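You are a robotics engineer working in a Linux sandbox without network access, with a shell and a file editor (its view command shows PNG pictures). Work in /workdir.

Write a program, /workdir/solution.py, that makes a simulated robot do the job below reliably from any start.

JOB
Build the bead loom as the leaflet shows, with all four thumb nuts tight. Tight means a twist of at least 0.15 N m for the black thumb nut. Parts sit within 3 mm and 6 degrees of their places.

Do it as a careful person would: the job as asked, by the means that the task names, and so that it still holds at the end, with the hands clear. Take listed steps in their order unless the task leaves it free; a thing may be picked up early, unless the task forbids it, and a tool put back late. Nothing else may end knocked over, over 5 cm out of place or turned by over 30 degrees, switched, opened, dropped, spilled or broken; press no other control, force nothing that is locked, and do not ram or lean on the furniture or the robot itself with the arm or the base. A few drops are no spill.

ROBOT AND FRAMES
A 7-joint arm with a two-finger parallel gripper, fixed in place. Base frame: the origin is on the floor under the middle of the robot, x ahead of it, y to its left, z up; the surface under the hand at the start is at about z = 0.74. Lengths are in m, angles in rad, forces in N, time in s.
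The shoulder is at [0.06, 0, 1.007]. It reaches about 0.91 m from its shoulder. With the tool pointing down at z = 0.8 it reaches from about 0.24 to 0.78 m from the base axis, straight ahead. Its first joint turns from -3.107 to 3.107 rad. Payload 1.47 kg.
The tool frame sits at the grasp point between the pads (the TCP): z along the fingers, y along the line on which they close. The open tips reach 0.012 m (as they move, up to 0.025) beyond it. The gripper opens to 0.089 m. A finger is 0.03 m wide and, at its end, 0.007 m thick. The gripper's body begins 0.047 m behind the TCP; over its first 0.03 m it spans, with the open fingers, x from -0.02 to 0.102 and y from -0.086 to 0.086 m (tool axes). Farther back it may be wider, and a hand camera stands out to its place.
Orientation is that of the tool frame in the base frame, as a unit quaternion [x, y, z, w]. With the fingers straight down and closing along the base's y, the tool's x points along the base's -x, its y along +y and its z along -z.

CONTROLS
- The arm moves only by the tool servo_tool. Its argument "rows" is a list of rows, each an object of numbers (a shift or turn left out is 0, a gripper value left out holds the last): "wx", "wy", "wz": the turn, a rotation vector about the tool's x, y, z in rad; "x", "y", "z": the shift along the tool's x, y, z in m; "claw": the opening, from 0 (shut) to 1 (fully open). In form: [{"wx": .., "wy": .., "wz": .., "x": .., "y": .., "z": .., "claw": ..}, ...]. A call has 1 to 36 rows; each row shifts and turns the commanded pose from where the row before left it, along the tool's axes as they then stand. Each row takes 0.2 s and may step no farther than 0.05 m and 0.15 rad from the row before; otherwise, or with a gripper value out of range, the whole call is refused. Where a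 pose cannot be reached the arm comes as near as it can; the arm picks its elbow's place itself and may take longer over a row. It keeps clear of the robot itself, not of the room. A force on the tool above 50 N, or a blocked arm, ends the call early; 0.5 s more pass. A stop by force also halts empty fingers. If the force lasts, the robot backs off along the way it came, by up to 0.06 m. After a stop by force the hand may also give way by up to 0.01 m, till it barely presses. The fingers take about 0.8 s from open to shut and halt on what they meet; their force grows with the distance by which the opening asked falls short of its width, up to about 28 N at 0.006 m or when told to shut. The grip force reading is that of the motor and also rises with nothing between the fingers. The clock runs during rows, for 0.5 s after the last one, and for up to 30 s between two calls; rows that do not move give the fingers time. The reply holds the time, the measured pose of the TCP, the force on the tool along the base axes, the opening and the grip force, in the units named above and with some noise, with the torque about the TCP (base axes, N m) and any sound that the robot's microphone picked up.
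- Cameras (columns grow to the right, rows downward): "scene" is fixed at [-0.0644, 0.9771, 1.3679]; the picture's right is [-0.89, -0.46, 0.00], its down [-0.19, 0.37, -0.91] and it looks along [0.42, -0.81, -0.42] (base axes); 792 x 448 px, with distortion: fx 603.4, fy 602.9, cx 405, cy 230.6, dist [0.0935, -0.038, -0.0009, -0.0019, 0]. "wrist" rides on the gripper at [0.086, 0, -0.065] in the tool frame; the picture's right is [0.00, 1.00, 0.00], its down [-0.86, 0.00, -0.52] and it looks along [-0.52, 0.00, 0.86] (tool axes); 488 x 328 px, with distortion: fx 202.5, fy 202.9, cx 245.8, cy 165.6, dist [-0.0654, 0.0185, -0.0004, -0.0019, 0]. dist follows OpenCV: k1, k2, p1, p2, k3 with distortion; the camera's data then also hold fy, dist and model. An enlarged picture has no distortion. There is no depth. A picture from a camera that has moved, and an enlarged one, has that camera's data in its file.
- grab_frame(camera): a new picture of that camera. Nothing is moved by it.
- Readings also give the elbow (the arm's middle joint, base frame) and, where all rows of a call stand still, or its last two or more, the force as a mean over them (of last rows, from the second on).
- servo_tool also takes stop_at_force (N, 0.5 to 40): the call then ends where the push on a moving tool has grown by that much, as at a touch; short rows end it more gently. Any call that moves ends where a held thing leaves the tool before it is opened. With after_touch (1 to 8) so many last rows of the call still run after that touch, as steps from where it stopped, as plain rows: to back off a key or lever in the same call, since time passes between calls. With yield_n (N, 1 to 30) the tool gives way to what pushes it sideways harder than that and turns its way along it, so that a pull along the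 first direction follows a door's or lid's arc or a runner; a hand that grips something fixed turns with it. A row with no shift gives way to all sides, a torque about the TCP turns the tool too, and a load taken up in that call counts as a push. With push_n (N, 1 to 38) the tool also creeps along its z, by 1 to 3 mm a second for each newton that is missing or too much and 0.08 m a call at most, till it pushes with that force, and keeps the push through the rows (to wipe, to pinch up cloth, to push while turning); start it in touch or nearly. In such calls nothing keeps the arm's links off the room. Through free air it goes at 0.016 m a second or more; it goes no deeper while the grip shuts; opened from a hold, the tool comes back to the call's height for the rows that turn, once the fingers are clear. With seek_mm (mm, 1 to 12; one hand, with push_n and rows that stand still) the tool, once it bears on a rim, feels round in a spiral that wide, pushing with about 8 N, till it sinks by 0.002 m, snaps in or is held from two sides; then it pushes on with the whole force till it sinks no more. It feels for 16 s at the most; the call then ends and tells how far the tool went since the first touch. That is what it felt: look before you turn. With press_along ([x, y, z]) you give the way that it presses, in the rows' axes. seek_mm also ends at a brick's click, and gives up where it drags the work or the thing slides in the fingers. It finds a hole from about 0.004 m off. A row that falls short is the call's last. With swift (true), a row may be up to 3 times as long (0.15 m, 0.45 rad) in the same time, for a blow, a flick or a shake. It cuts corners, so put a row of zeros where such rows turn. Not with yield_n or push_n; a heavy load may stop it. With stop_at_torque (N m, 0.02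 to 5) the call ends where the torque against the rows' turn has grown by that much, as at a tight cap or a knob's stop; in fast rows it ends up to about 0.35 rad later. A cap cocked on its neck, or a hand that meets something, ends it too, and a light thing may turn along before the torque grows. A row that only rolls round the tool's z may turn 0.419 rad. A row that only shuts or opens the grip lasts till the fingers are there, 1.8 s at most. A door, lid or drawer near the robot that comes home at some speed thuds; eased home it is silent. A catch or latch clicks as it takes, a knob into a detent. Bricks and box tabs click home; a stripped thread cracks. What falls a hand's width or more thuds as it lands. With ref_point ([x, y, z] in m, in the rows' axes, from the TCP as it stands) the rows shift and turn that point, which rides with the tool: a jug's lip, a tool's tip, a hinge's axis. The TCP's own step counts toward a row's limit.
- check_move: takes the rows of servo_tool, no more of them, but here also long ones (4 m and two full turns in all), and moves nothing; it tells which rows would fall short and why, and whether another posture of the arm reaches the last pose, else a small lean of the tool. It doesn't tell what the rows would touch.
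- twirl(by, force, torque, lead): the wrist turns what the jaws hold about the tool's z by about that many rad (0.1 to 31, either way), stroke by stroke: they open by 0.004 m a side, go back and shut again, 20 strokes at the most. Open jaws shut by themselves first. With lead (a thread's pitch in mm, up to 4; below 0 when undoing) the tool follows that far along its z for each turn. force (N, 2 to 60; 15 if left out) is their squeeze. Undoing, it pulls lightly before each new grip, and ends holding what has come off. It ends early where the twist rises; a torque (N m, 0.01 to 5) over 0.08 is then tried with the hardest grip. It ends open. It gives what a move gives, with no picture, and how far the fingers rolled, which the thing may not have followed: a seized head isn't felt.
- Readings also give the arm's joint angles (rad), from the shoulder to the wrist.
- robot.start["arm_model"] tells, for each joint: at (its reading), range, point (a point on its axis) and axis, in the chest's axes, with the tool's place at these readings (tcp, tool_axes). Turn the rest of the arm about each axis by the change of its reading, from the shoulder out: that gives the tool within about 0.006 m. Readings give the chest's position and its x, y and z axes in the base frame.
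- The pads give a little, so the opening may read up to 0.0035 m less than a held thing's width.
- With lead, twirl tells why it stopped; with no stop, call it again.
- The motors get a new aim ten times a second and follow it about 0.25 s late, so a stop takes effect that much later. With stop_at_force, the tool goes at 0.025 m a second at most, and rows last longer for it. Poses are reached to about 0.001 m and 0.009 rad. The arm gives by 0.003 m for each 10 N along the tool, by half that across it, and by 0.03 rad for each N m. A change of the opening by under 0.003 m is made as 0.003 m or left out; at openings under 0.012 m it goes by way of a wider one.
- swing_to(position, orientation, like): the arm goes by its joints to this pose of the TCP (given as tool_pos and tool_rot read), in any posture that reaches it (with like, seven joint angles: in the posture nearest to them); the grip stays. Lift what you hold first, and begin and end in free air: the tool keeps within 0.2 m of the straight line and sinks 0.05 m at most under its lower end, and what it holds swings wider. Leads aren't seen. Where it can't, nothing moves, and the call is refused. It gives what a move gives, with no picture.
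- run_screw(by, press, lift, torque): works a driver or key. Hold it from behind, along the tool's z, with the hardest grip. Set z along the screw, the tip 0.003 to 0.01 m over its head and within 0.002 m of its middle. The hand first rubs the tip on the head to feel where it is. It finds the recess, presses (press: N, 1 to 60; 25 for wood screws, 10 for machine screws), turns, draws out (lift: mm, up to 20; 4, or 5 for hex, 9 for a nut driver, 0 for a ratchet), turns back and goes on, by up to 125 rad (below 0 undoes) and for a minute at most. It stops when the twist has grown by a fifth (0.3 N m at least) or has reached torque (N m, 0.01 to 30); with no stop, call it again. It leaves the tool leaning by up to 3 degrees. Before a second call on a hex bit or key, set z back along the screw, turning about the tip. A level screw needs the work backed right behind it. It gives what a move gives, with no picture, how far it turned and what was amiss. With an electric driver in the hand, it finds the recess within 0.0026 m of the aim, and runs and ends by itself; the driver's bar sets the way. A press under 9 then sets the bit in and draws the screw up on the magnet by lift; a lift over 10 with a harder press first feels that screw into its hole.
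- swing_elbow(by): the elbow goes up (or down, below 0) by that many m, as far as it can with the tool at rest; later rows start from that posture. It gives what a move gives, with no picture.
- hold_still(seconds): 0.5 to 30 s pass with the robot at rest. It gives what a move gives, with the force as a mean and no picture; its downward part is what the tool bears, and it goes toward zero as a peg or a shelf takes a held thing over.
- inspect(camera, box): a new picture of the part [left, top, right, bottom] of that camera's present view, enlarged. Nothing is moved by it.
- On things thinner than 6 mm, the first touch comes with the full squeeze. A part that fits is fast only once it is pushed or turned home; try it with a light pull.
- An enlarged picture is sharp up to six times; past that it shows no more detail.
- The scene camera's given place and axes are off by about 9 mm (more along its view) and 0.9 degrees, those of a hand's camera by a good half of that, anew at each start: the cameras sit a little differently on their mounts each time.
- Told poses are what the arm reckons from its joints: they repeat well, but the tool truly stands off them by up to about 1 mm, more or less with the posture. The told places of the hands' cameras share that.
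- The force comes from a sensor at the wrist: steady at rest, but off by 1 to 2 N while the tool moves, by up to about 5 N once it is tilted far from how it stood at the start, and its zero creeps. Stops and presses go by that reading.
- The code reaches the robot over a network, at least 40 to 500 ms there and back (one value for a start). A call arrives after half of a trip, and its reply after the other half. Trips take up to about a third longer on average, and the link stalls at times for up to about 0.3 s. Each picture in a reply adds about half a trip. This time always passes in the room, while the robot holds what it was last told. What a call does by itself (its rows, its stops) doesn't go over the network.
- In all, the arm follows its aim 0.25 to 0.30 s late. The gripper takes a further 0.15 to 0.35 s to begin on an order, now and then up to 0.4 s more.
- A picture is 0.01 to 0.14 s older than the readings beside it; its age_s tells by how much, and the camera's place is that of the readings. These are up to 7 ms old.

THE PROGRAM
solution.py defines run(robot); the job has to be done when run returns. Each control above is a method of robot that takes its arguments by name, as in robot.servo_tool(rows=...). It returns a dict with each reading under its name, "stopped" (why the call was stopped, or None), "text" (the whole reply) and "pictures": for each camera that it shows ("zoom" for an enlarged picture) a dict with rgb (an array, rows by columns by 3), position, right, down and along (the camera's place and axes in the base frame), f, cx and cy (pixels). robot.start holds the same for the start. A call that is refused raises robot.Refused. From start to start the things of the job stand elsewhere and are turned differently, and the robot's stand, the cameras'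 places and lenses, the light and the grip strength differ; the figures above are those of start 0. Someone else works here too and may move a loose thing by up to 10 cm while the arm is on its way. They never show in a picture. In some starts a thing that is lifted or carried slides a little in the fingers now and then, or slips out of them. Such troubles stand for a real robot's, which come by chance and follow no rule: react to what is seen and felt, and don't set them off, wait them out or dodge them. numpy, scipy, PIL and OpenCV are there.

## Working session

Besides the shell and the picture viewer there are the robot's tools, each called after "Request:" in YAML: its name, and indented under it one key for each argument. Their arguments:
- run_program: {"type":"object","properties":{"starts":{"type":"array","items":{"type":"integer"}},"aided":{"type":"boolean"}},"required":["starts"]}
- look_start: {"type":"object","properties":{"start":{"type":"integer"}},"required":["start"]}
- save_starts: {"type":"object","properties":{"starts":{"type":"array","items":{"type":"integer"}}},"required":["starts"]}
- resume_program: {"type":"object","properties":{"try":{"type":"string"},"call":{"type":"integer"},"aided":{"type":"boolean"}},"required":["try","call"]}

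Start 0 reads:
time_s: 0.0
tool_pos: [0.4366, -0.1544, 1.0415]
tool_rot: [-0.001, 1.0, 0.0, 0.0]
contact_force: [0.0, 0.0, 0.0]
moment: [0.0, 0.0, 0.0]
opening: 0.0889
finger_force: 0.0
joint angles: [-1.847, -0.742, 1.07, 2.037, 0.634, 1.531, 2.194]
elbow: [0.1529, 0.1601, 1.24]
chest position: [0.0001, 0.0001, 1.0072]
chest axes: [[1.0, 0.0004, 0.0], [-0.0004, 1.0, 0.0], [0.0, 0.0, 1.0]]
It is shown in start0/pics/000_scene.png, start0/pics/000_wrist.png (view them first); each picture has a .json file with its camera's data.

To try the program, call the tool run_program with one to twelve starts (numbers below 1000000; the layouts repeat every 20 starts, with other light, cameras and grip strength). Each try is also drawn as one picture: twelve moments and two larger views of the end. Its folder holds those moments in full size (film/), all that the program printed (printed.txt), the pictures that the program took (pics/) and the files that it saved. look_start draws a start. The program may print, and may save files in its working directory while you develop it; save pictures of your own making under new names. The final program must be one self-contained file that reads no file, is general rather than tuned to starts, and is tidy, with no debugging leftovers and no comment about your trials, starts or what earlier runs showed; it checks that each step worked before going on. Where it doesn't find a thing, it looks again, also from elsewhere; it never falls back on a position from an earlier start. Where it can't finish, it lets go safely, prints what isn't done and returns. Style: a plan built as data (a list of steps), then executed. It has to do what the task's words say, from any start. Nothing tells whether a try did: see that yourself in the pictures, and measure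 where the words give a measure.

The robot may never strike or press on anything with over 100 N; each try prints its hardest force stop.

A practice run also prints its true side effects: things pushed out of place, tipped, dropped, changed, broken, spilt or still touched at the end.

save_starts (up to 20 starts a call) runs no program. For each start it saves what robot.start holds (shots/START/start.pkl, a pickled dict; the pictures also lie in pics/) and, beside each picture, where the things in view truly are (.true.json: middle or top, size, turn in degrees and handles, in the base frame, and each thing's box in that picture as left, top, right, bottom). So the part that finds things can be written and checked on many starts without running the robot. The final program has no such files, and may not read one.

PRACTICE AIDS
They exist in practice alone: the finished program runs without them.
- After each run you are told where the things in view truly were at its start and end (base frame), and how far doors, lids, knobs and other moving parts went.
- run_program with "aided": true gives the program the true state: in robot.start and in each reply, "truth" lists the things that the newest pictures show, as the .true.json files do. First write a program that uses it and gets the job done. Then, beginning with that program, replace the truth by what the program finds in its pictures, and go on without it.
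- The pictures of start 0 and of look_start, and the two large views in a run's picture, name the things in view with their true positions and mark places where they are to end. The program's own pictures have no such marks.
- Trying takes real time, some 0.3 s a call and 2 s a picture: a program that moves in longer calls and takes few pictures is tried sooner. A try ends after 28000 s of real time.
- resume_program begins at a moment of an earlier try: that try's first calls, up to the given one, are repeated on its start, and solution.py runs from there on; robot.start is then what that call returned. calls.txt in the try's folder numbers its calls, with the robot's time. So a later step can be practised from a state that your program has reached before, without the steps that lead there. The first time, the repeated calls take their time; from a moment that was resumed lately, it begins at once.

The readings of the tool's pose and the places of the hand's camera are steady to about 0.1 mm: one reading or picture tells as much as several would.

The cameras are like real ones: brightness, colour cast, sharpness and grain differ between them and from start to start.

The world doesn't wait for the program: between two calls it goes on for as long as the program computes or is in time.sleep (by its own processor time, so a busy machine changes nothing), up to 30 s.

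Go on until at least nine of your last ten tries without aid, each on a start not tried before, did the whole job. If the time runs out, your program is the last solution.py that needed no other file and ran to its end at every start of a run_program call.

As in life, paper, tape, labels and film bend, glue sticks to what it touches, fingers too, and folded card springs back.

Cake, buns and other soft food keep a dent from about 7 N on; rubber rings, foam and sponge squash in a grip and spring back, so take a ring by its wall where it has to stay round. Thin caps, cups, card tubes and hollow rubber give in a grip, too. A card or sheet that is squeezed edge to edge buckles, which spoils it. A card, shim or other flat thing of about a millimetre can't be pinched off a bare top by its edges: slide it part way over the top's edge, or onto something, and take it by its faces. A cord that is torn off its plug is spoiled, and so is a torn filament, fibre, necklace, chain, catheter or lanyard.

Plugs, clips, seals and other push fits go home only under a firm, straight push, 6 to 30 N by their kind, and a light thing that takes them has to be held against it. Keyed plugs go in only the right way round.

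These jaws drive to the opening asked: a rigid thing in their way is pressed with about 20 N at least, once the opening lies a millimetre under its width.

```bash
cd /workdir; ls -laR . | head -50; cat start0/pics/*.json; nproc; free -g; python3 -V
```

```text
.:
total 16
drwxr-xr-x  4 agent agent 4096 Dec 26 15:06 .
drwxr-xr-x 22 root  root  4096 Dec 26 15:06 ..
drwxr-xr-x  2 agent agent 4096 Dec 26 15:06 pics
drwxr-xr-x  3 agent agent 4096 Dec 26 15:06 start0

./pics:
total 8
drwxr-xr-x 2 agent agent 4096 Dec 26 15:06 .
drwxr-xr-x 4 agent agent 4096 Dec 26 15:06 ..

./start0:
total 12
drwxr-xr-x 3 agent agent 4096 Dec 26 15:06 .
drwxr-xr-x 4 agent agent 4096 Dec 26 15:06 ..
drwxr-xr-x 2 agent agent 4096 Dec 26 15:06 pics

./start0/pics:
total 840
drwxr-xr-x 2 agent agent   4096 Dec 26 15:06 .
drwxr-xr-x 3 agent agent   4096 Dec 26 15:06 ..
-rw-r--r-- 1 agent agent    279 Jan  1  1970 000_scene.json
-rw-r--r-- 1 agent agent 571805 Jan  1  1970 000_scene.png
-rw-r--r-- 1 agent agent    276 Jan  1  1970 000_wrist.json
-rw-r--r-- 1 agent agent 269787 Jan  1  1970 000_wrist.png
{"position": [-0.0644, 0.9771, 1.3679], "right": [-0.8859, -0.4639, 0.0], "down": [-0.1936, 0.3697, -0.9088], "along": [0.4216, -0.8051, -0.4173], "f": 603.4, "cx": 405.0, "cy": 230.6, "fy": 602.9, "dist": [0.0935, -0.038, -0.0009, -0.0019, 0], "model": "radial", "age_s": 0.052}{"position": [0.3499, -0.1549, 1.1058], "right": [-0.0013, 1.0, 0.0014], "down": [0.8559, 0.0003, 0.5172], "along": [0.5172, 0.0018, -0.8559], "f": 202.5, "cx": 245.8, "cy": 165.6, "fy": 202.9, "dist": [-0.0654, 0.0185, -0.0004, -0.0019, 0], "model": "radial", "age_s": 0.024}2
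               total        used        free      shared  buff/cache   available
Mem:               3           0           3           0           0           3
Swap:              0           0           0
Python 3.13.15
```

View /workdir/start0/pics/000_scene.png

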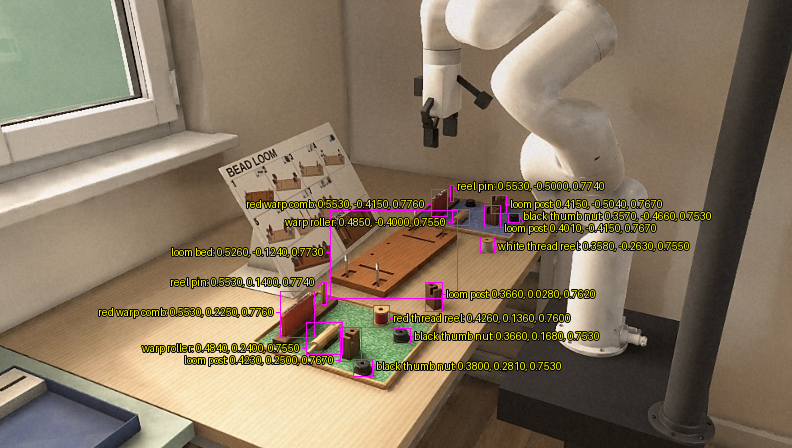

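View /workdir/start0/pics/000_wrist.png

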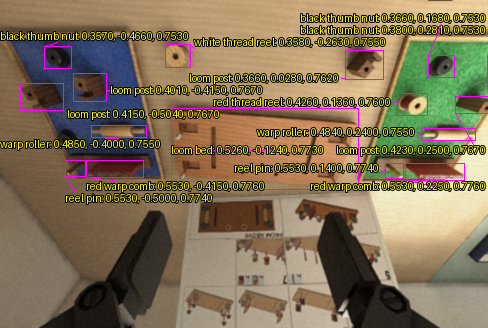

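Request:
save_starts:
  starts: [0,1,2,3,4,5,6,7,8,9,10,11,12,13,14,15,16,17,18,19]

```text
shots/0: start.pkl, pics/000_scene.true.json, pics/000_wrist.true.json
shots/1: start.pkl, pics/000_scene.true.json, pics/000_wrist.true.json
shots/2: start.pkl, pics/000_scene.true.json, pics/000_wrist.true.json
shots/3: start.pkl, pics/000_scene.true.json, pics/000_wrist.true.json
shots/4: start.pkl, pics/000_scene.true.json, pics/000_wrist.true.json
shots/5: start.pkl, pics/000_scene.true.json, pics/000_wrist.true.json
shots/6: start.pkl, pics/000_scene.true.json, pics/000_wrist.true.json
shots/7: start.pkl, pics/000_scene.true.json, pics/000_wrist.true.json
shots/8: start.pkl, pics/000_scene.true.json, pics/000_wrist.true.json
shots/9: start.pkl, pics/000_scene.true.json, pics/000_wrist.true.json
shots/10: start.pkl, pics/000_scene.true.json, pics/000_wrist.true.json
shots/11: start.pkl, pics/000_scene.true.json, pics/000_wrist.true.json
shots/12: start.pkl, pics/000_scene.true.json, pics/000_wrist.true.json
shots/13: start.pkl, pics/000_scene.true.json, pics/000_wrist.true.json
shots/14: start.pkl, pics/000_scene.true.json, pics/000_wrist.true.json
shots/15: start.pkl, pics/000_scene.true.json, pics/000_wrist.true.json
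shots/16: start.pkl, pics/000_scene.true.json, pics/000_wrist.true.json
shots/17: start.pkl, pics/000_scene.true.json, pics/000_wrist.true.json
shots/18: start.pkl, pics/000_scene.true.json, pics/000_wrist.true.json
shots/19: start.pkl, pics/000_scene.true.json, pics/000_wrist.true.json
```

```bash
cd /workdir; ls -R shots | head -30; cat shots/0/pics/*.true.json; python3 -c "
import pickle
d=pickle.load(open('shots/0/start.pkl','rb'))
for k,v in d.items():
    if k!='pictures': print(k, v)
    else:
        for c,p in v.items(): print(c,{a:(b if a!='rgb' else b.shape) for a,b in p.items()})
"; pip list 2>/dev/null
```

```text
shots:
0
1
10
11
12
13
14
15
16
17
18
19
2
3
4
5
6
7
8
9

shots/0:
pics
start.pkl

shots/0/pics:
000_scene.json
000_scene.png
000_scene.true.json
{"time_s": 0.0, "things": [{"name": "loom bed", "centre": [0.526, -0.124, 0.773], "size": [0.34, 0.14, 0.067], "yaw": -94.0, "tilt": 0, "foot_top_z": [0.74, 0.807], "box": [330, 210, 457, 298]}, {"name": "loom post", "centre": [0.423, 0.25, 0.767], "size": [0.034, 0.018, 0.045], "yaw": -90.0, "tilt": 0, "foot_top_z": [0.745, 0.79], "box": [340, 327, 361, 361]}, {"name": "loom post", "centre": [0.366, 0.028, 0.762], "size": [0.034, 0.018, 0.045], "yaw": -35.0, "tilt": 0, "foot_top_z": [0.74, 0.785], "box": [425, 282, 442, 311]}, {"name": "warp roller", "centre": [0.484, 0.24, 0.755], "size": [0.021, 0.021, 0.104], "yaw": -180.0, "tilt": 90, "foot_top_z": [0.744, 0.767], "box": [306, 322, 342, 354]}, {"name": "red warp comb", "centre": [0.553, 0.225, 0.776], "size": [0.008, 0.09, 0.058], "yaw": 0.0, "tilt": 0, "foot_top_z": [0.747, 0.805], "box": [280, 291, 314, 337]}, {"name": "reel pin", "centre": [0.553, 0.14, 0.774], "size": [0.008, 0.008, 0.055], "yaw": -90.0, "tilt": 0, "foot_top_z": [0.747, 0.802],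 "box": [321, 282, 326, 304]}, {"name": "red thread reel", "centre": [0.426, 0.136, 0.76], "size": [0.031, 0.031, 0.03], "yaw": -162.0, "tilt": 0, "foot_top_z": [0.745, 0.775], "box": [373, 305, 389, 327]}, {"name": "loom post", "centre": [0.401, -0.415, 0.767], "size": [0.034, 0.018, 0.045], "yaw": 170.0, "tilt": 0, "foot_top_z": [0.745, 0.79], "box": [484, 205, 500, 227]}, {"name": "loom post", "centre": [0.415, -0.504, 0.767], "size": [0.034, 0.018, 0.045], "yaw": -178.0, "tilt": 0, "foot_top_z": [0.745, 0.79], "box": [491, 195, 506, 213]}, {"name": "warp roller", "centre": [0.485, -0.4, 0.755], "size": [0.021, 0.021, 0.104], "yaw": -180.0, "tilt": 90, "foot_top_z": [0.744, 0.767], "box": [452, 209, 469, 225]}, {"name": "red warp comb", "centre": [0.553, -0.415, 0.776], "size": [0.008, 0.09, 0.058], "yaw": 0.0, "tilt": 0, "foot_top_z": [0.747, 0.805], "box": [431, 189, 447, 216]}, {"name": "reel pin", "centre": [0.553, -0.5, 0.774], "size": [0.008, 0.008, 0.055], "yaw": -90.0, "tilt": 0, "foot_top_z": [0.747, 0.802], "box": [450, 185, 453, 201]}, {"name": "white thread reel", "centre": [0.358, -0.263, 0.755], "size": [0.031, 0.031, 0.03], "yaw": -91.0, "tilt": 0, "foot_top_z": [0.74, 0.77], "box": [480, 237, 494, 253]}, {"name": "black thumb nut", "centre": [0.38, 0.281, 0.753], "size": [0.033, 0.033, 0.016], "yaw": -104.0, "tilt": 0, "foot_top_z": [0.745, 0.761], "box": [353, 359, 372, 376]}, {"name": "black thumb nut", "centre": [0.366, 0.168, 0.753], "size": [0.033, 0.033, 0.016], "yaw": 136.0, "tilt": 0, "foot_top_z": [0.745, 0.761], "box": [393, 328, 410, 343]}, {"name": "black thumb nut", "centre": [0.357, -0.466, 0.753], "size": [0.033, 0.033, 0.016], "yaw": -163.0, "tilt": 0, "foot_top_z": [0.745, 0.761], "box": [508, 213, 519, 222]}]}{"time_s": 0.0, "things":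 [{"name": "loom bed", "centre": [0.526, -0.124, 0.773], "size": [0.34, 0.14, 0.067], "yaw": -94.0, "tilt": 0, "foot_top_z": [0.74, 0.807], "box": [171, 108, 358, 189]}, {"name": "loom post", "centre": [0.423, 0.25, 0.767], "size": [0.034, 0.018, 0.045], "yaw": -90.0, "tilt": 0, "foot_top_z": [0.745, 0.79], "box": [455, 96, 491, 113]}, {"name": "loom post", "centre": [0.366, 0.028, 0.762], "size": [0.034, 0.018, 0.045], "yaw": -35.0, "tilt": 0, "foot_top_z": [0.74, 0.785], "box": [345, 50, 383, 79]}, {"name": "warp roller", "centre": [0.484, 0.24, 0.755], "size": [0.021, 0.021, 0.104], "yaw": -180.0, "tilt": 90, "foot_top_z": [0.744, 0.767], "box": [421, 128, 475, 140]}, {"name": "red warp comb", "centre": [0.553, 0.225, 0.776], "size": [0.008, 0.09, 0.058], "yaw": 0.0, "tilt": 0, "foot_top_z": [0.747, 0.805], "box": [405, 163, 464, 180]}, {"name": "reel pin", "centre": [0.553, 0.14, 0.774], "size": [0.008, 0.008, 0.055], "yaw": -90.0, "tilt": 0, "foot_top_z": [0.747, 0.802], "box": [385, 163, 403, 178]}, {"name": "red thread reel", "centre": [0.426, 0.136, 0.76], "size": [0.031, 0.031, 0.03], "yaw": -162.0, "tilt": 0, "foot_top_z": [0.745, 0.775], "box": [397, 93, 427, 115]}, {"name": "loom post", "centre": [0.401, -0.415, 0.767], "size": [0.034, 0.018, 0.045], "yaw": 170.0, "tilt": 0, "foot_top_z": [0.745, 0.79], "box": [73, 73, 106, 101]}, {"name": "loom post", "centre": [0.415, -0.504, 0.767], "size": [0.034, 0.018, 0.045], "yaw": -178.0, "tilt": 0, "foot_top_z": [0.745, 0.79], "box": [20, 83, 63, 110]}, {"name": "warp roller", "centre": [0.485, -0.4, 0.755], "size": [0.021, 0.021, 0.104], "yaw": -180.0, "tilt": 90, "foot_top_z": [0.744, 0.767], "box": [91, 125, 146, 137]}, {"name": "red warp comb", "centre": [0.553, -0.415, 0.776], "size": [0.008, 0.09, 0.058], "yaw":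 0.0, "tilt": 0, "foot_top_z": [0.747, 0.805], "box": [86, 160, 143, 177]}, {"name": "reel pin", "centre": [0.553, -0.5, 0.774], "size": [0.008, 0.008, 0.055], "yaw": -90.0, "tilt": 0, "foot_top_z": [0.747, 0.802], "box": [65, 160, 85, 176]}, {"name": "white thread reel", "centre": [0.358, -0.263, 0.755], "size": [0.031, 0.031, 0.03], "yaw": -91.0, "tilt": 0, "foot_top_z": [0.74, 0.77], "box": [165, 44, 190, 67]}, {"name": "black thumb nut", "centre": [0.38, 0.281, 0.753], "size": [0.033, 0.033, 0.016], "yaw": -104.0, "tilt": 0, "foot_top_z": [0.745, 0.761], "box": [487, 74, 491, 86]}, {"name": "black thumb nut", "centre": [0.366, 0.168, 0.753], "size": [0.033, 0.033, 0.016], "yaw": 136.0, "tilt": 0, "foot_top_z": [0.745, 0.761], "box": [428, 55, 454, 77]}, {"name": "black thumb nut", "centre": [0.357, -0.466, 0.753], "size": [0.033, 0.033, 0.016], "yaw": -163.0, "tilt": 0, "foot_top_z": [0.745, 0.761], "box": [44, 46, 71, 68]}]}stopped None
text time_s: 0.0
tool_pos: [0.4366, -0.1544, 1.0415]
tool_rot: [-0.001, 1.0, 0.0, 0.0]
contact_force: [0.0, 0.0, 0.0]
moment: [0.0, 0.0, 0.0]
opening: 0.0889
finger_force: 0.0
joint angles: [-1.847, -0.742, 1.07, 2.037, 0.634, 1.531, 2.194]
elbow: [0.1529, 0.1601, 1.24]
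chest position: [0.0001, 0.0001, 1.0072]
chest axes: [[1.0, 0.0004, 0.0], [-0.0004, 1.0, 0.0], [0.0, 0.0, 1.0]]
time_s 0.0
tool_pos [0.4366, -0.1544, 1.0415]
tool_rot [-0.001, 1.0, 0.0, 0.0]
contact_force [0.0, 0.0, 0.0]
moment [0.0, 0.0, 0.0]
opening 0.0889
finger_force 0.0
joint angles [-1.847, -0.742, 1.07, 2.037, 0.634, 1.531, 2.194]
elbow [0.1529, 0.1601, 1.24]
chest position [0.0001, 0.0001, 1.0072]
chest axes [[1.0, 0.0004, 0.0], [-0.0004, 1.0, 0.0], [0.0, 0.0, 1.0]]
scene {'position': array([-0.0644,  0.9771,  1.3679]), 'right': array([-0.8859, -0.4639,  0.    ]), 'down': array([-0.1936,  0.3697, -0.9088]), 'along': array([ 0.4216, -0.8051, -0.4173]), 'f': 603.4, 'cx': 405.0, 'cy': 230.6, 'fy': 602.9, 'dist': array([ 0.0935, -0.038 , -0.0009, -0.0019,  0.    ]), 'model': 'radial', 'age_s': 0.052, 'rgb': (448, 792, 3)}
wrist {'position': array([ 0.3499, -0.1549,  1.1058]), 'right': array([-0.0013,  1.    ,  0.0014]), 'down': array([8.559e-01, 3.000e-04, 5.172e-01]), 'along': array([ 0.5172,  0.0018, -0.8559]), 'f': 202.5, 'cx': 245.8, 'cy': 165.6, 'fy': 202.9, 'dist': array([-0.0654,  0.0185, -0.0004, -0.0019,  0.    ]), 'model': 'radial', 'age_s': 0.024, 'rgb': (328, 488, 3)}
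arm_model {'at': [-1.84708, -0.74176, 1.06919, 2.03715, 0.63443, 1.52978, 2.1944], 'range': [[-3.05433, 3.05433], [-2.02458, 2.05949], [-3.05433, 3.05433], [-0.05236, 3.15905], [-3.05433, 3.05433], [-1.65806, 3.10669], [-3.05433, 3.05433]], 'point': [[0.06, 0.0, 0.0], [0.06, 0.0, 0.0], [0.114, 0.1904, 0.216], [0.1532, 0.16, 0.2331], [0.3921, -0.0929, 0.2813], [0.3921, -0.0929, 0.2813], [0.4365, -0.1545, 0.1842]], 'axis': [[0.0, 0.0, 1.0], [0.9621, -0.2729, 0.0], [0.1843, 0.65, 0.7372], [0.639, 0.4907, -0.5924], [0.5842, -0.8106, -0.0414], [0.8113, 0.5847, -0.0003], [-0.0005, 0.0002, -1.0]], 'slides': [False, False, False, False, False, False, False], 'tcp': [0.4364, -0.1545, 0.0344], 'tool_axes': [[-1.0, -0.0009, 0.0005], [-0.0009, 1.0, 0.0002], [-0.0005, 0.0002, -1.0]]}
```

```bash
cd /workdir; python3 -c "
import numpy, scipy, cv2, PIL; print(numpy.__version__, scipy.__version__, cv2.__version__, PIL.__version__)
import pkgutil; print([m.name for m in pkgutil.iter_modules() if not m.name.startswith('_')][:400])
"; which gcc g++ cc; python3 - <<'E'
import json,pickle
for s in range(20):
    t=json.load(open(f'shots/{s}/pics/000_scene.true.json'))['things']
    d=pickle.load(open(f'shots/{s}/start.pkl','rb'))
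    print('==',s,d['tool_pos'],d['tool_rot'],d['chest position'],d['scene']['position'] if 'scene' in d else d['pictures']['scene']['position'])
    for x in t: print('   ',x['name'],x['centre'],x['size'],x['yaw'],x['tilt'])
    if s==3: break
E
```

```text
2.3.5 1.16.1 4.12.0 12.3.0
['cv2', 'robot_link', 'abc', 'antigravity', 'argparse', 'ast', 'asyncio', 'base64', 'bdb', 'bisect', 'bz2', 'cProfile', 'calendar', 'cmd', 'code', 'codecs', 'codeop', 'collections', 'colorsys', 'compileall', 'concurrent', 'configparser', 'contextlib', 'contextvars', 'copy', 'copyreg', 'csv', 'ctypes', 'curses', 'dataclasses', 'datetime', 'dbm', 'decimal', 'difflib', 'dis', 'doctest', 'email', 'encodings', 'ensurepip', 'enum', 'filecmp', 'fileinput', 'fnmatch', 'fractions', 'ftplib', 'functools', 'genericpath', 'getopt', 'getpass', 'gettext', 'glob', 'graphlib', 'gzip', 'hashlib', 'heapq', 'hmac', 'html', 'http', 'idlelib', 'imaplib', 'importlib', 'inspect', 'io', 'ipaddress', 'json', 'keyword', 'linecache', 'locale', 'logging', 'lzma', 'mailbox', 'mimetypes', 'modulefinder', 'multiprocessing', 'netrc', 'ntpath', 'nturl2path', 'numbers', 'opcode', 'operator', 'optparse', 'os', 'pathlib', 'pdb', 'pickle', 'pickletools', 'pkgutil', 'platform', 'plistlib', 'poplib', 'posixpath', 'pprint', 'profile', 'pstats', 'pty', 'py_compile', 'pyclbr', 'pydoc', 'pydoc_data', 'queue', 'quopri', 'random', 're', 'reprlib', 'rlcompleter', 'runpy', 'sched', 'secrets', 'selectors', 'shelve', 'shlex', 'shutil', 'signal', 'site', 'smtplib', 'socket', 'socketserver', 'sqlite3', 'sre_compile', 'sre_constants', 'sre_parse', 'ssl', 'stat', 'statistics', 'string', 'stringprep', 'struct', 'subprocess', 'symtable', 'sysconfig', 'tabnanny', 'tarfile', 'tempfile', 'test', 'textwrap', 'this', 'threading', 'timeit', 'tkinter',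 'token', 'tokenize', 'tomllib', 'trace', 'traceback', 'tracemalloc', 'tty', 'turtle', 'turtledemo', 'types', 'typing', 'unittest', 'urllib', 'uuid', 'venv', 'warnings', 'wave', 'weakref', 'webbrowser', 'wsgiref', 'xml', 'xmlrpc', 'zipapp', 'zipfile', 'zipimport', 'zoneinfo', 'array', 'binascii', 'cmath', 'fcntl', 'grp', 'math', 'mmap', 'pyexpat', 'readline', 'resource', 'select', 'syslog', 'termios', 'unicodedata', 'xxlimited', 'xxlimited_35', 'xxsubtype', 'zlib', 'OpenGL', 'PIL', 'absl', 'etils', 'fsspec', 'glfw', 'importlib_resources', 'mujoco', 'numpy', 'scipy', 'typing_extensions', 'zipp']
== 0 [0.4366, -0.1544, 1.0415] [-0.001, 1.0, 0.0, 0.0] [0.0001, 0.0001, 1.0072] [-0.0644  0.9771  1.3679]
    loom bed [0.526, -0.124, 0.773] [0.34, 0.14, 0.067] -94.0 0
    loom post [0.423, 0.25, 0.767] [0.034, 0.018, 0.045] -90.0 0
    loom post [0.366, 0.028, 0.762] [0.034, 0.018, 0.045] -35.0 0
    warp roller [0.484, 0.24, 0.755] [0.021, 0.021, 0.104] -180.0 90
    red warp comb [0.553, 0.225, 0.776] [0.008, 0.09, 0.058] 0.0 0
    reel pin [0.553, 0.14, 0.774] [0.008, 0.008, 0.055] -90.0 0
    red thread reel [0.426, 0.136, 0.76] [0.031, 0.031, 0.03] -162.0 0
    loom post [0.401, -0.415, 0.767] [0.034, 0.018, 0.045] 170.0 0
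    loom post [0.415, -0.504, 0.767] [0.034, 0.018, 0.045] -178.0 0
    warp roller [0.485, -0.4, 0.755] [0.021, 0.021, 0.104] -180.0 90
    red warp comb [0.553, -0.415, 0.776] [0.008, 0.09, 0.058] 0.0 0
    reel pin [0.553, -0.5, 0.774] [0.008, 0.008, 0.055] -90.0 0
    white thread reel [0.358, -0.263, 0.755] [0.031, 0.031, 0.03] -91.0 0
    black thumb nut [0.38, 0.281, 0.753] [0.033, 0.033, 0.016] -104.0 0
    black thumb nut [0.366, 0.168, 0.753] [0.033, 0.033, 0.016] 136.0 0
    black thumb nut [0.357, -0.466, 0.753] [0.033, 0.033, 0.016] -163.0 0
== 1 [0.4598, 0.0536, 1.0414] [0.001, 1.0, 0.0, 0.0] [0.0, -0.0, 1.0069] [-0.4545  0.3707  1.2036]
    loom bed [0.42, 0.319, 0.773] [0.34, 0.14, 0.067] -38.0 0
    loom post [0.11, 0.576, 0.767] [0.034, 0.018, 0.045] -30.0 0
    loom post [0.172, 0.497, 0.767] [0.034, 0.018, 0.045] 135.0 0
    warp roller [0.173, 0.583, 0.755] [0.021, 0.021, 0.104] -135.0 90
    red warp comb [0.232, 0.621, 0.776] [0.008, 0.09, 0.058] 45.0 0
    reel pin [0.292, 0.561, 0.774] [0.008, 0.008, 0.055] -45.0 0
    red thread reel [0.243, 0.511, 0.76] [0.031, 0.031, 0.03] -45.0 0
    loom post [0.571, 0.071, 0.767] [0.034, 0.018, 0.045] -38.0 0
    loom post [0.681, -0.002, 0.767] [0.034, 0.018, 0.045] -107.0 0
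    warp roller [0.617, 0.113, 0.755] [0.021, 0.021, 0.104] -128.0 90
    red warp comb [0.671, 0.157, 0.776] [0.008, 0.09, 0.058] 52.0 0
    reel pin [0.738, 0.105, 0.774] [0.008, 0.008, 0.055] -38.0 0
    white thread reel [0.694, 0.066, 0.76] [0.031, 0.031, 0.03] -80.0 0
    black thumb nut [0.081, 0.537, 0.753] [0.033, 0.033, 0.016] -165.0 0
    black thumb nut [0.131, 0.456, 0.753] [0.033, 0.033, 0.016] -45.0 0
    black thumb nut [0.569, -0.017, 0.753] [0.033, 0.033, 0.016] -8.0 0
== 2 [0.456, 0.0808, 1.0327] [0.0, 1.0, 0.0, 0.0] [-0.0001, 0.0002, 1.0071] [-0.3333  0.3299  1.2255]
    loom bed [0.53, 0.346, 0.773] [0.34, 0.14, 0.067] 149.0 0
    loom post [0.236, 0.58, 0.767] [0.034, 0.018, 0.045] -45.0 0
    loom post [0.285, 0.53, 0.767] [0.034, 0.018, 0.045] 135.0 0
    warp roller [0.287, 0.616, 0.755] [0.021, 0.021, 0.104] -135.0 90
    red warp comb [0.346, 0.654, 0.776] [0.008, 0.09, 0.058] 45.0 0
    reel pin [0.406, 0.593, 0.774] [0.008, 0.008, 0.055] -45.0 0
    red thread reel [0.356, 0.544, 0.76] [0.031, 0.031, 0.03] -45.0 0
    loom post [0.645, 0.12, 0.767] [0.034, 0.018, 0.045] 121.0 0
    loom post [0.776, 0.039, 0.767] [0.034, 0.018, 0.045] -167.0 0
    warp roller [0.734, 0.168, 0.755] [0.021, 0.021, 0.104] -135.0 90
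    red warp comb [0.793, 0.206, 0.776] [0.008, 0.09, 0.058] 45.0 0
    reel pin [0.853, 0.147, 0.774] [0.008, 0.008, 0.055] -45.0 0
    white thread reel [0.804, 0.097, 0.76] [0.031, 0.031, 0.03] -45.0 0
    black thumb nut [0.195, 0.539, 0.753] [0.033, 0.033, 0.016] -45.0 0
    black thumb nut [0.244, 0.489, 0.753] [0.033, 0.033, 0.016] -45.0 0
    black thumb nut [0.734, 0.007, 0.753] [0.033, 0.033, 0.016] 58.0 0
== 3 [0.3121, 0.2998, 1.0137] [0.0, 1.0, 0.0, 0.0] [-0.0001, 0.0, 1.0071] [-0.3036  0.8595  1.1079]
    loom bed [0.467, 0.462, 0.773] [0.34, 0.14, 0.067] -42.0 0
    loom post [0.158, 0.653, 0.767] [0.034, 0.018, 0.045] -45.0 0
    loom post [0.207, 0.603, 0.767] [0.034, 0.018, 0.045] 135.0 0
    warp roller [0.208, 0.689, 0.755] [0.021, 0.021, 0.104] -135.0 90
    red warp comb [0.267, 0.727, 0.776] [0.008, 0.09, 0.058] 45.0 0
    reel pin [0.327, 0.667, 0.774] [0.008, 0.008, 0.055] -45.0 0
    red thread reel [0.233, 0.547, 0.76] [0.031, 0.031, 0.03] 11.0 0
    loom post [0.6, 0.181, 0.767] [0.034, 0.018, 0.045] 133.0 0
    loom post [0.702, 0.128, 0.767] [0.034, 0.018, 0.045] -150.0 0
    warp roller [0.654, 0.231, 0.755] [0.021, 0.021, 0.104] -123.0 90
    red warp comb [0.704, 0.28, 0.776] [0.008, 0.09, 0.058] 57.0 0
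    reel pin [0.775, 0.234, 0.774] [0.008, 0.008, 0.055] -33.0 0
    white thread reel [0.737, 0.175, 0.76] [0.031, 0.031, 0.03] -33.0 0
    black thumb nut [0.117, 0.612, 0.753] [0.033, 0.033, 0.016] -45.0 0
    black thumb nut [0.166, 0.562, 0.753] [0.033, 0.033, 0.016] -45.0 0
    black thumb nut [0.512, 0.204, 0.748] [0.033, 0.033, 0.016] -73.0 0which: no gcc in (/usr/local/sbin:/usr/local/bin:/usr/sbin:/usr/bin:/sbin:/bin)
which: no g++ in (/usr/local/sbin:/usr/local/bin:/usr/sbin:/usr/bin:/sbin:/bin)
which: no cc in (/usr/local/sbin:/usr/local/bin:/usr/sbin:/usr/bin:/sbin:/bin)
```

```bash
cd /workdir; python3 - <<'E'
import pickle, numpy as np
from PIL import Image
for g in range(2):
    W=Image.new('RGB',(488*4,328*3))
    for i in range(10):
        d=pickle.load(open(f'shots/{g*10+i}/start.pkl','rb'))
        W.paste(Image.fromarray(d['pictures']['wrist']['rgb']),((i%4)*488,(i//4)*328))
    W.save(f'pics/wr{g}.png')
W=Image.new('RGB',(792*2,448*3))
for i in range(6):
    d=pickle.load(open(f'shots/{i}/start.pkl','rb'))
    W.paste(Image.fromarray(d['pictures']['scene']['rgb']),((i%2)*792,(i//2)*448))
W.save('pics/sc0.png')
E
```

```text
(no output)
```

View /workdir/pics/wr0.png

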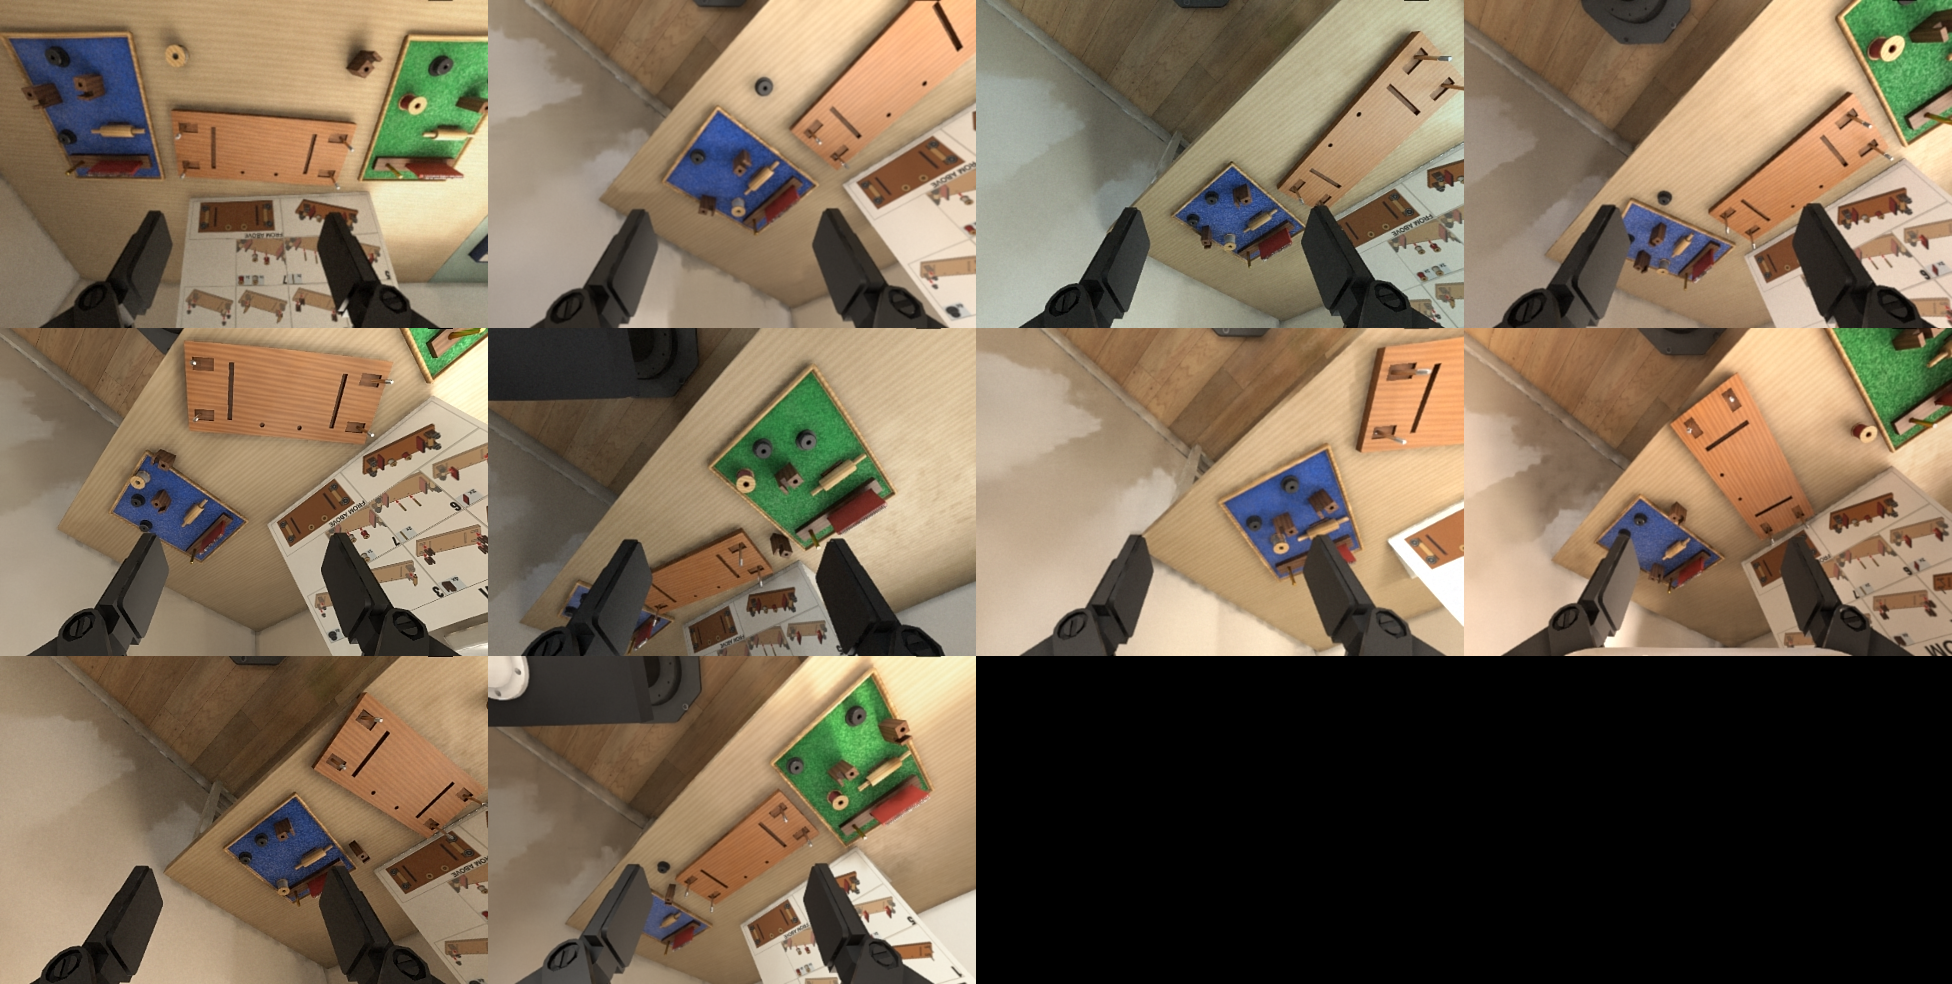

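View /workdir/pics/wr1.png

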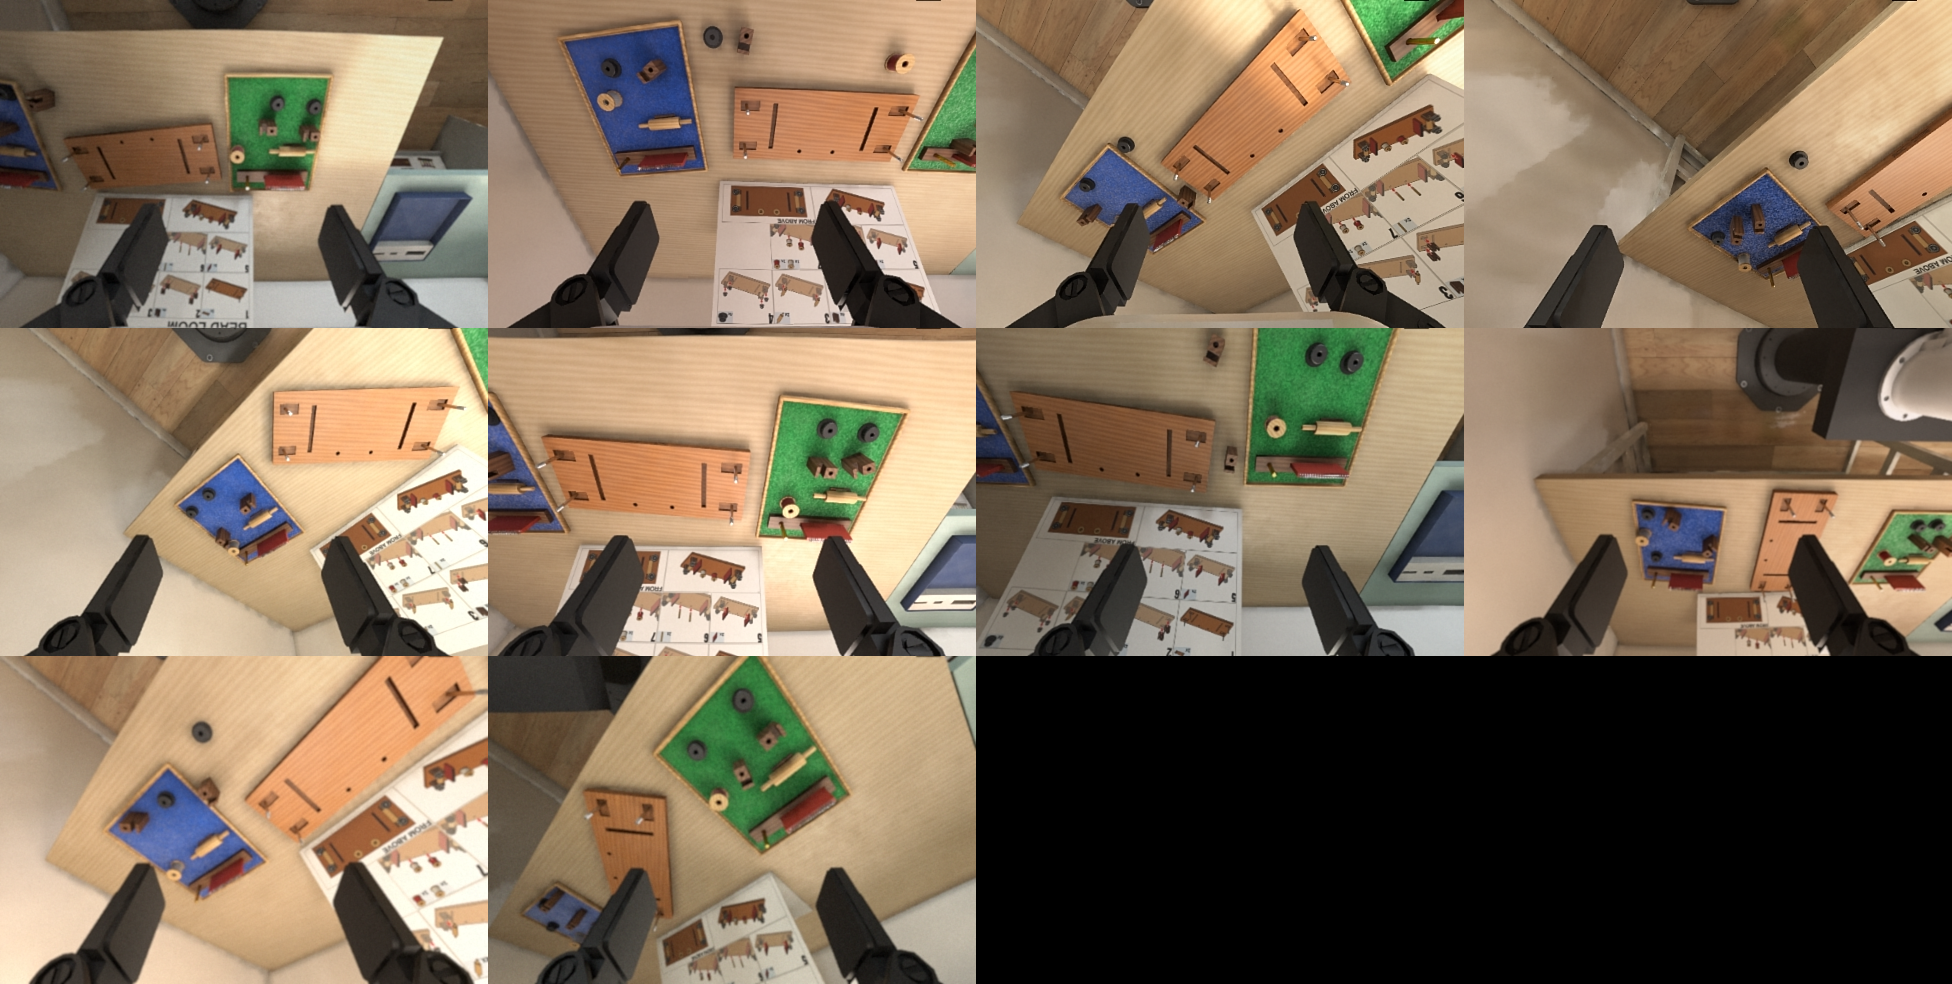

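View /workdir/pics/sc0.png

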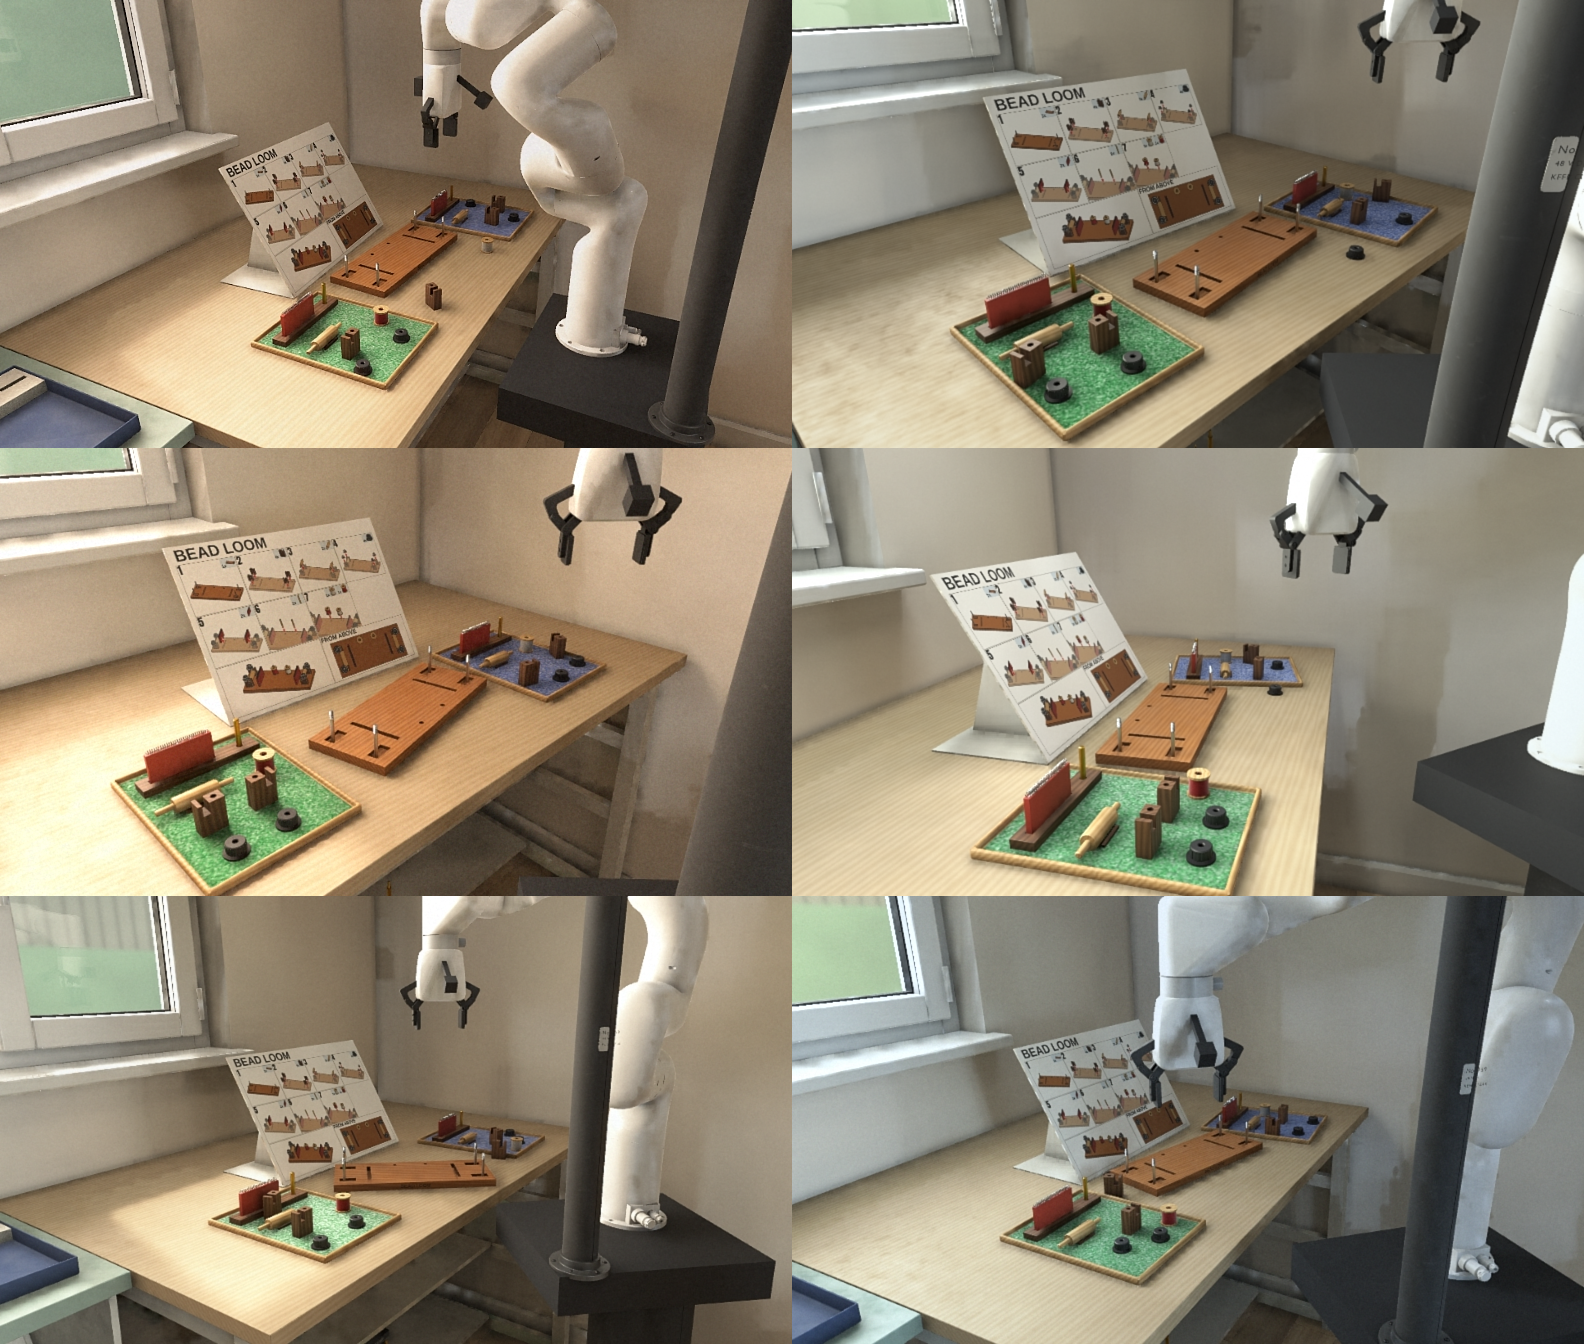

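```bash
cd /workdir; cat > solution.py <<'E'
import numpy as np
from PIL import Image
def run(robot):
    boxes={'all':[150,50,430,290],'a':[170,90,290,165],'b':[270,70,400,150],'c':[190,150,300,220],'d':[280,130,400,200],'e':[210,200,330,270],'f':[310,170,420,245],
           'tray':[100,260,380,448],'t2':[130,265,290,375],'t3':[170,300,320,420],'bed':[300,190,500,330],'bed2':[300,250,420,330]}
    for k,b in boxes.items():
        r=robot.inspect(camera='scene',box=b)
        p=r['pictures']['zoom']
        print(k,p['rgb'].shape,{a:v for a,v in p.items() if a!='rgb'}, r['time_s'])
        Image.fromarray(p['rgb']).save(f'z_{k}.png')
    print(r['text'])
    print(r.keys())
E
```

```text
(no output)
```

Request:
run_program:
  starts: [2]
  aided: true

```text
start 2: the program crashed; ended at 0 s after 1 calls; force stops 0; side effects: none; picture: runs/002_start2/film.png
truly, at the start (base frame, m): loom bed middle [0.53, 0.346, 0.773], turned 149.0 degrees; loom post middle [0.236, 0.58, 0.767], turned -45.0 degrees; loom post middle [0.285, 0.53, 0.767], turned 135.0 degrees; warp roller middle [0.287, 0.616, 0.755], turned -135.0 degrees; red warp comb middle [0.346, 0.654, 0.776], turned 45.0 degrees; reel pin middle [0.406, 0.593, 0.774], turned -45.0 degrees; red thread reel middle [0.356, 0.544, 0.76], turned -45.0 degrees; loom post middle [0.645, 0.12, 0.767], turned 121.0 degrees; loom post middle [0.776, 0.039, 0.767], turned -167.0 degrees; warp roller middle [0.734, 0.168, 0.755], turned -135.0 degrees; red warp comb middle [0.793, 0.206, 0.776], turned 45.0 degrees; reel pin middle [0.853, 0.147, 0.774], turned -45.0 degrees; white thread reel middle [0.804, 0.097, 0.76], turned -45.0 degrees; black thumb nut middle [0.195, 0.539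, 0.753], turned -45.0 degrees; black thumb nut middle [0.244, 0.489, 0.753], turned -45.0 degrees; black thumb nut middle [0.734, 0.007, 0.753], turned 58.0 degrees
truly, at the end (base frame, m): loom bed middle [0.53, 0.346, 0.773], turned 149.0 degrees; loom post middle [0.236, 0.58, 0.767], turned -45.0 degrees; loom post middle [0.285, 0.53, 0.767], turned 135.0 degrees; warp roller middle [0.287, 0.616, 0.755], turned -135.0 degrees; red warp comb middle [0.346, 0.654, 0.776], turned 45.0 degrees; reel pin middle [0.406, 0.593, 0.774], turned -45.0 degrees; red thread reel middle [0.356, 0.544, 0.76], turned -45.0 degrees; loom post middle [0.645, 0.12, 0.767], turned 121.0 degrees; loom post middle [0.776, 0.039, 0.767], turned -167.0 degrees; warp roller middle [0.734, 0.168, 0.755], turned -135.0 degrees; red warp comb middle [0.793, 0.206, 0.776], turned 45.0 degrees; reel pin middle [0.853, 0.147, 0.774], turned -45.0 degrees; white thread reel middle [0.804, 0.097, 0.76], turned -45.0 degrees; black thumb nut middle [0.195, 0.539, 0.753], turned -45.0 degrees; black thumb nut middle [0.244, 0.489, 0.753], turned -45.0 degrees; black thumb nut middle [0.734, 0.007, 0.753], turned 58.0 degrees
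Traceback (most recent call last):
  File "solution.py", line 9, in run
    print(k,p['rgb'].shape,{a:v for a,v in p.items() if a!='rgb'}, r['time_s'])
                                                                   ~^^^^^^^^^^
KeyError: 'time_s'
```

```bash
cd /workdir; sed -i "s/, r\['time_s'\])/)/" solution.py
```

```text
(no output)
```

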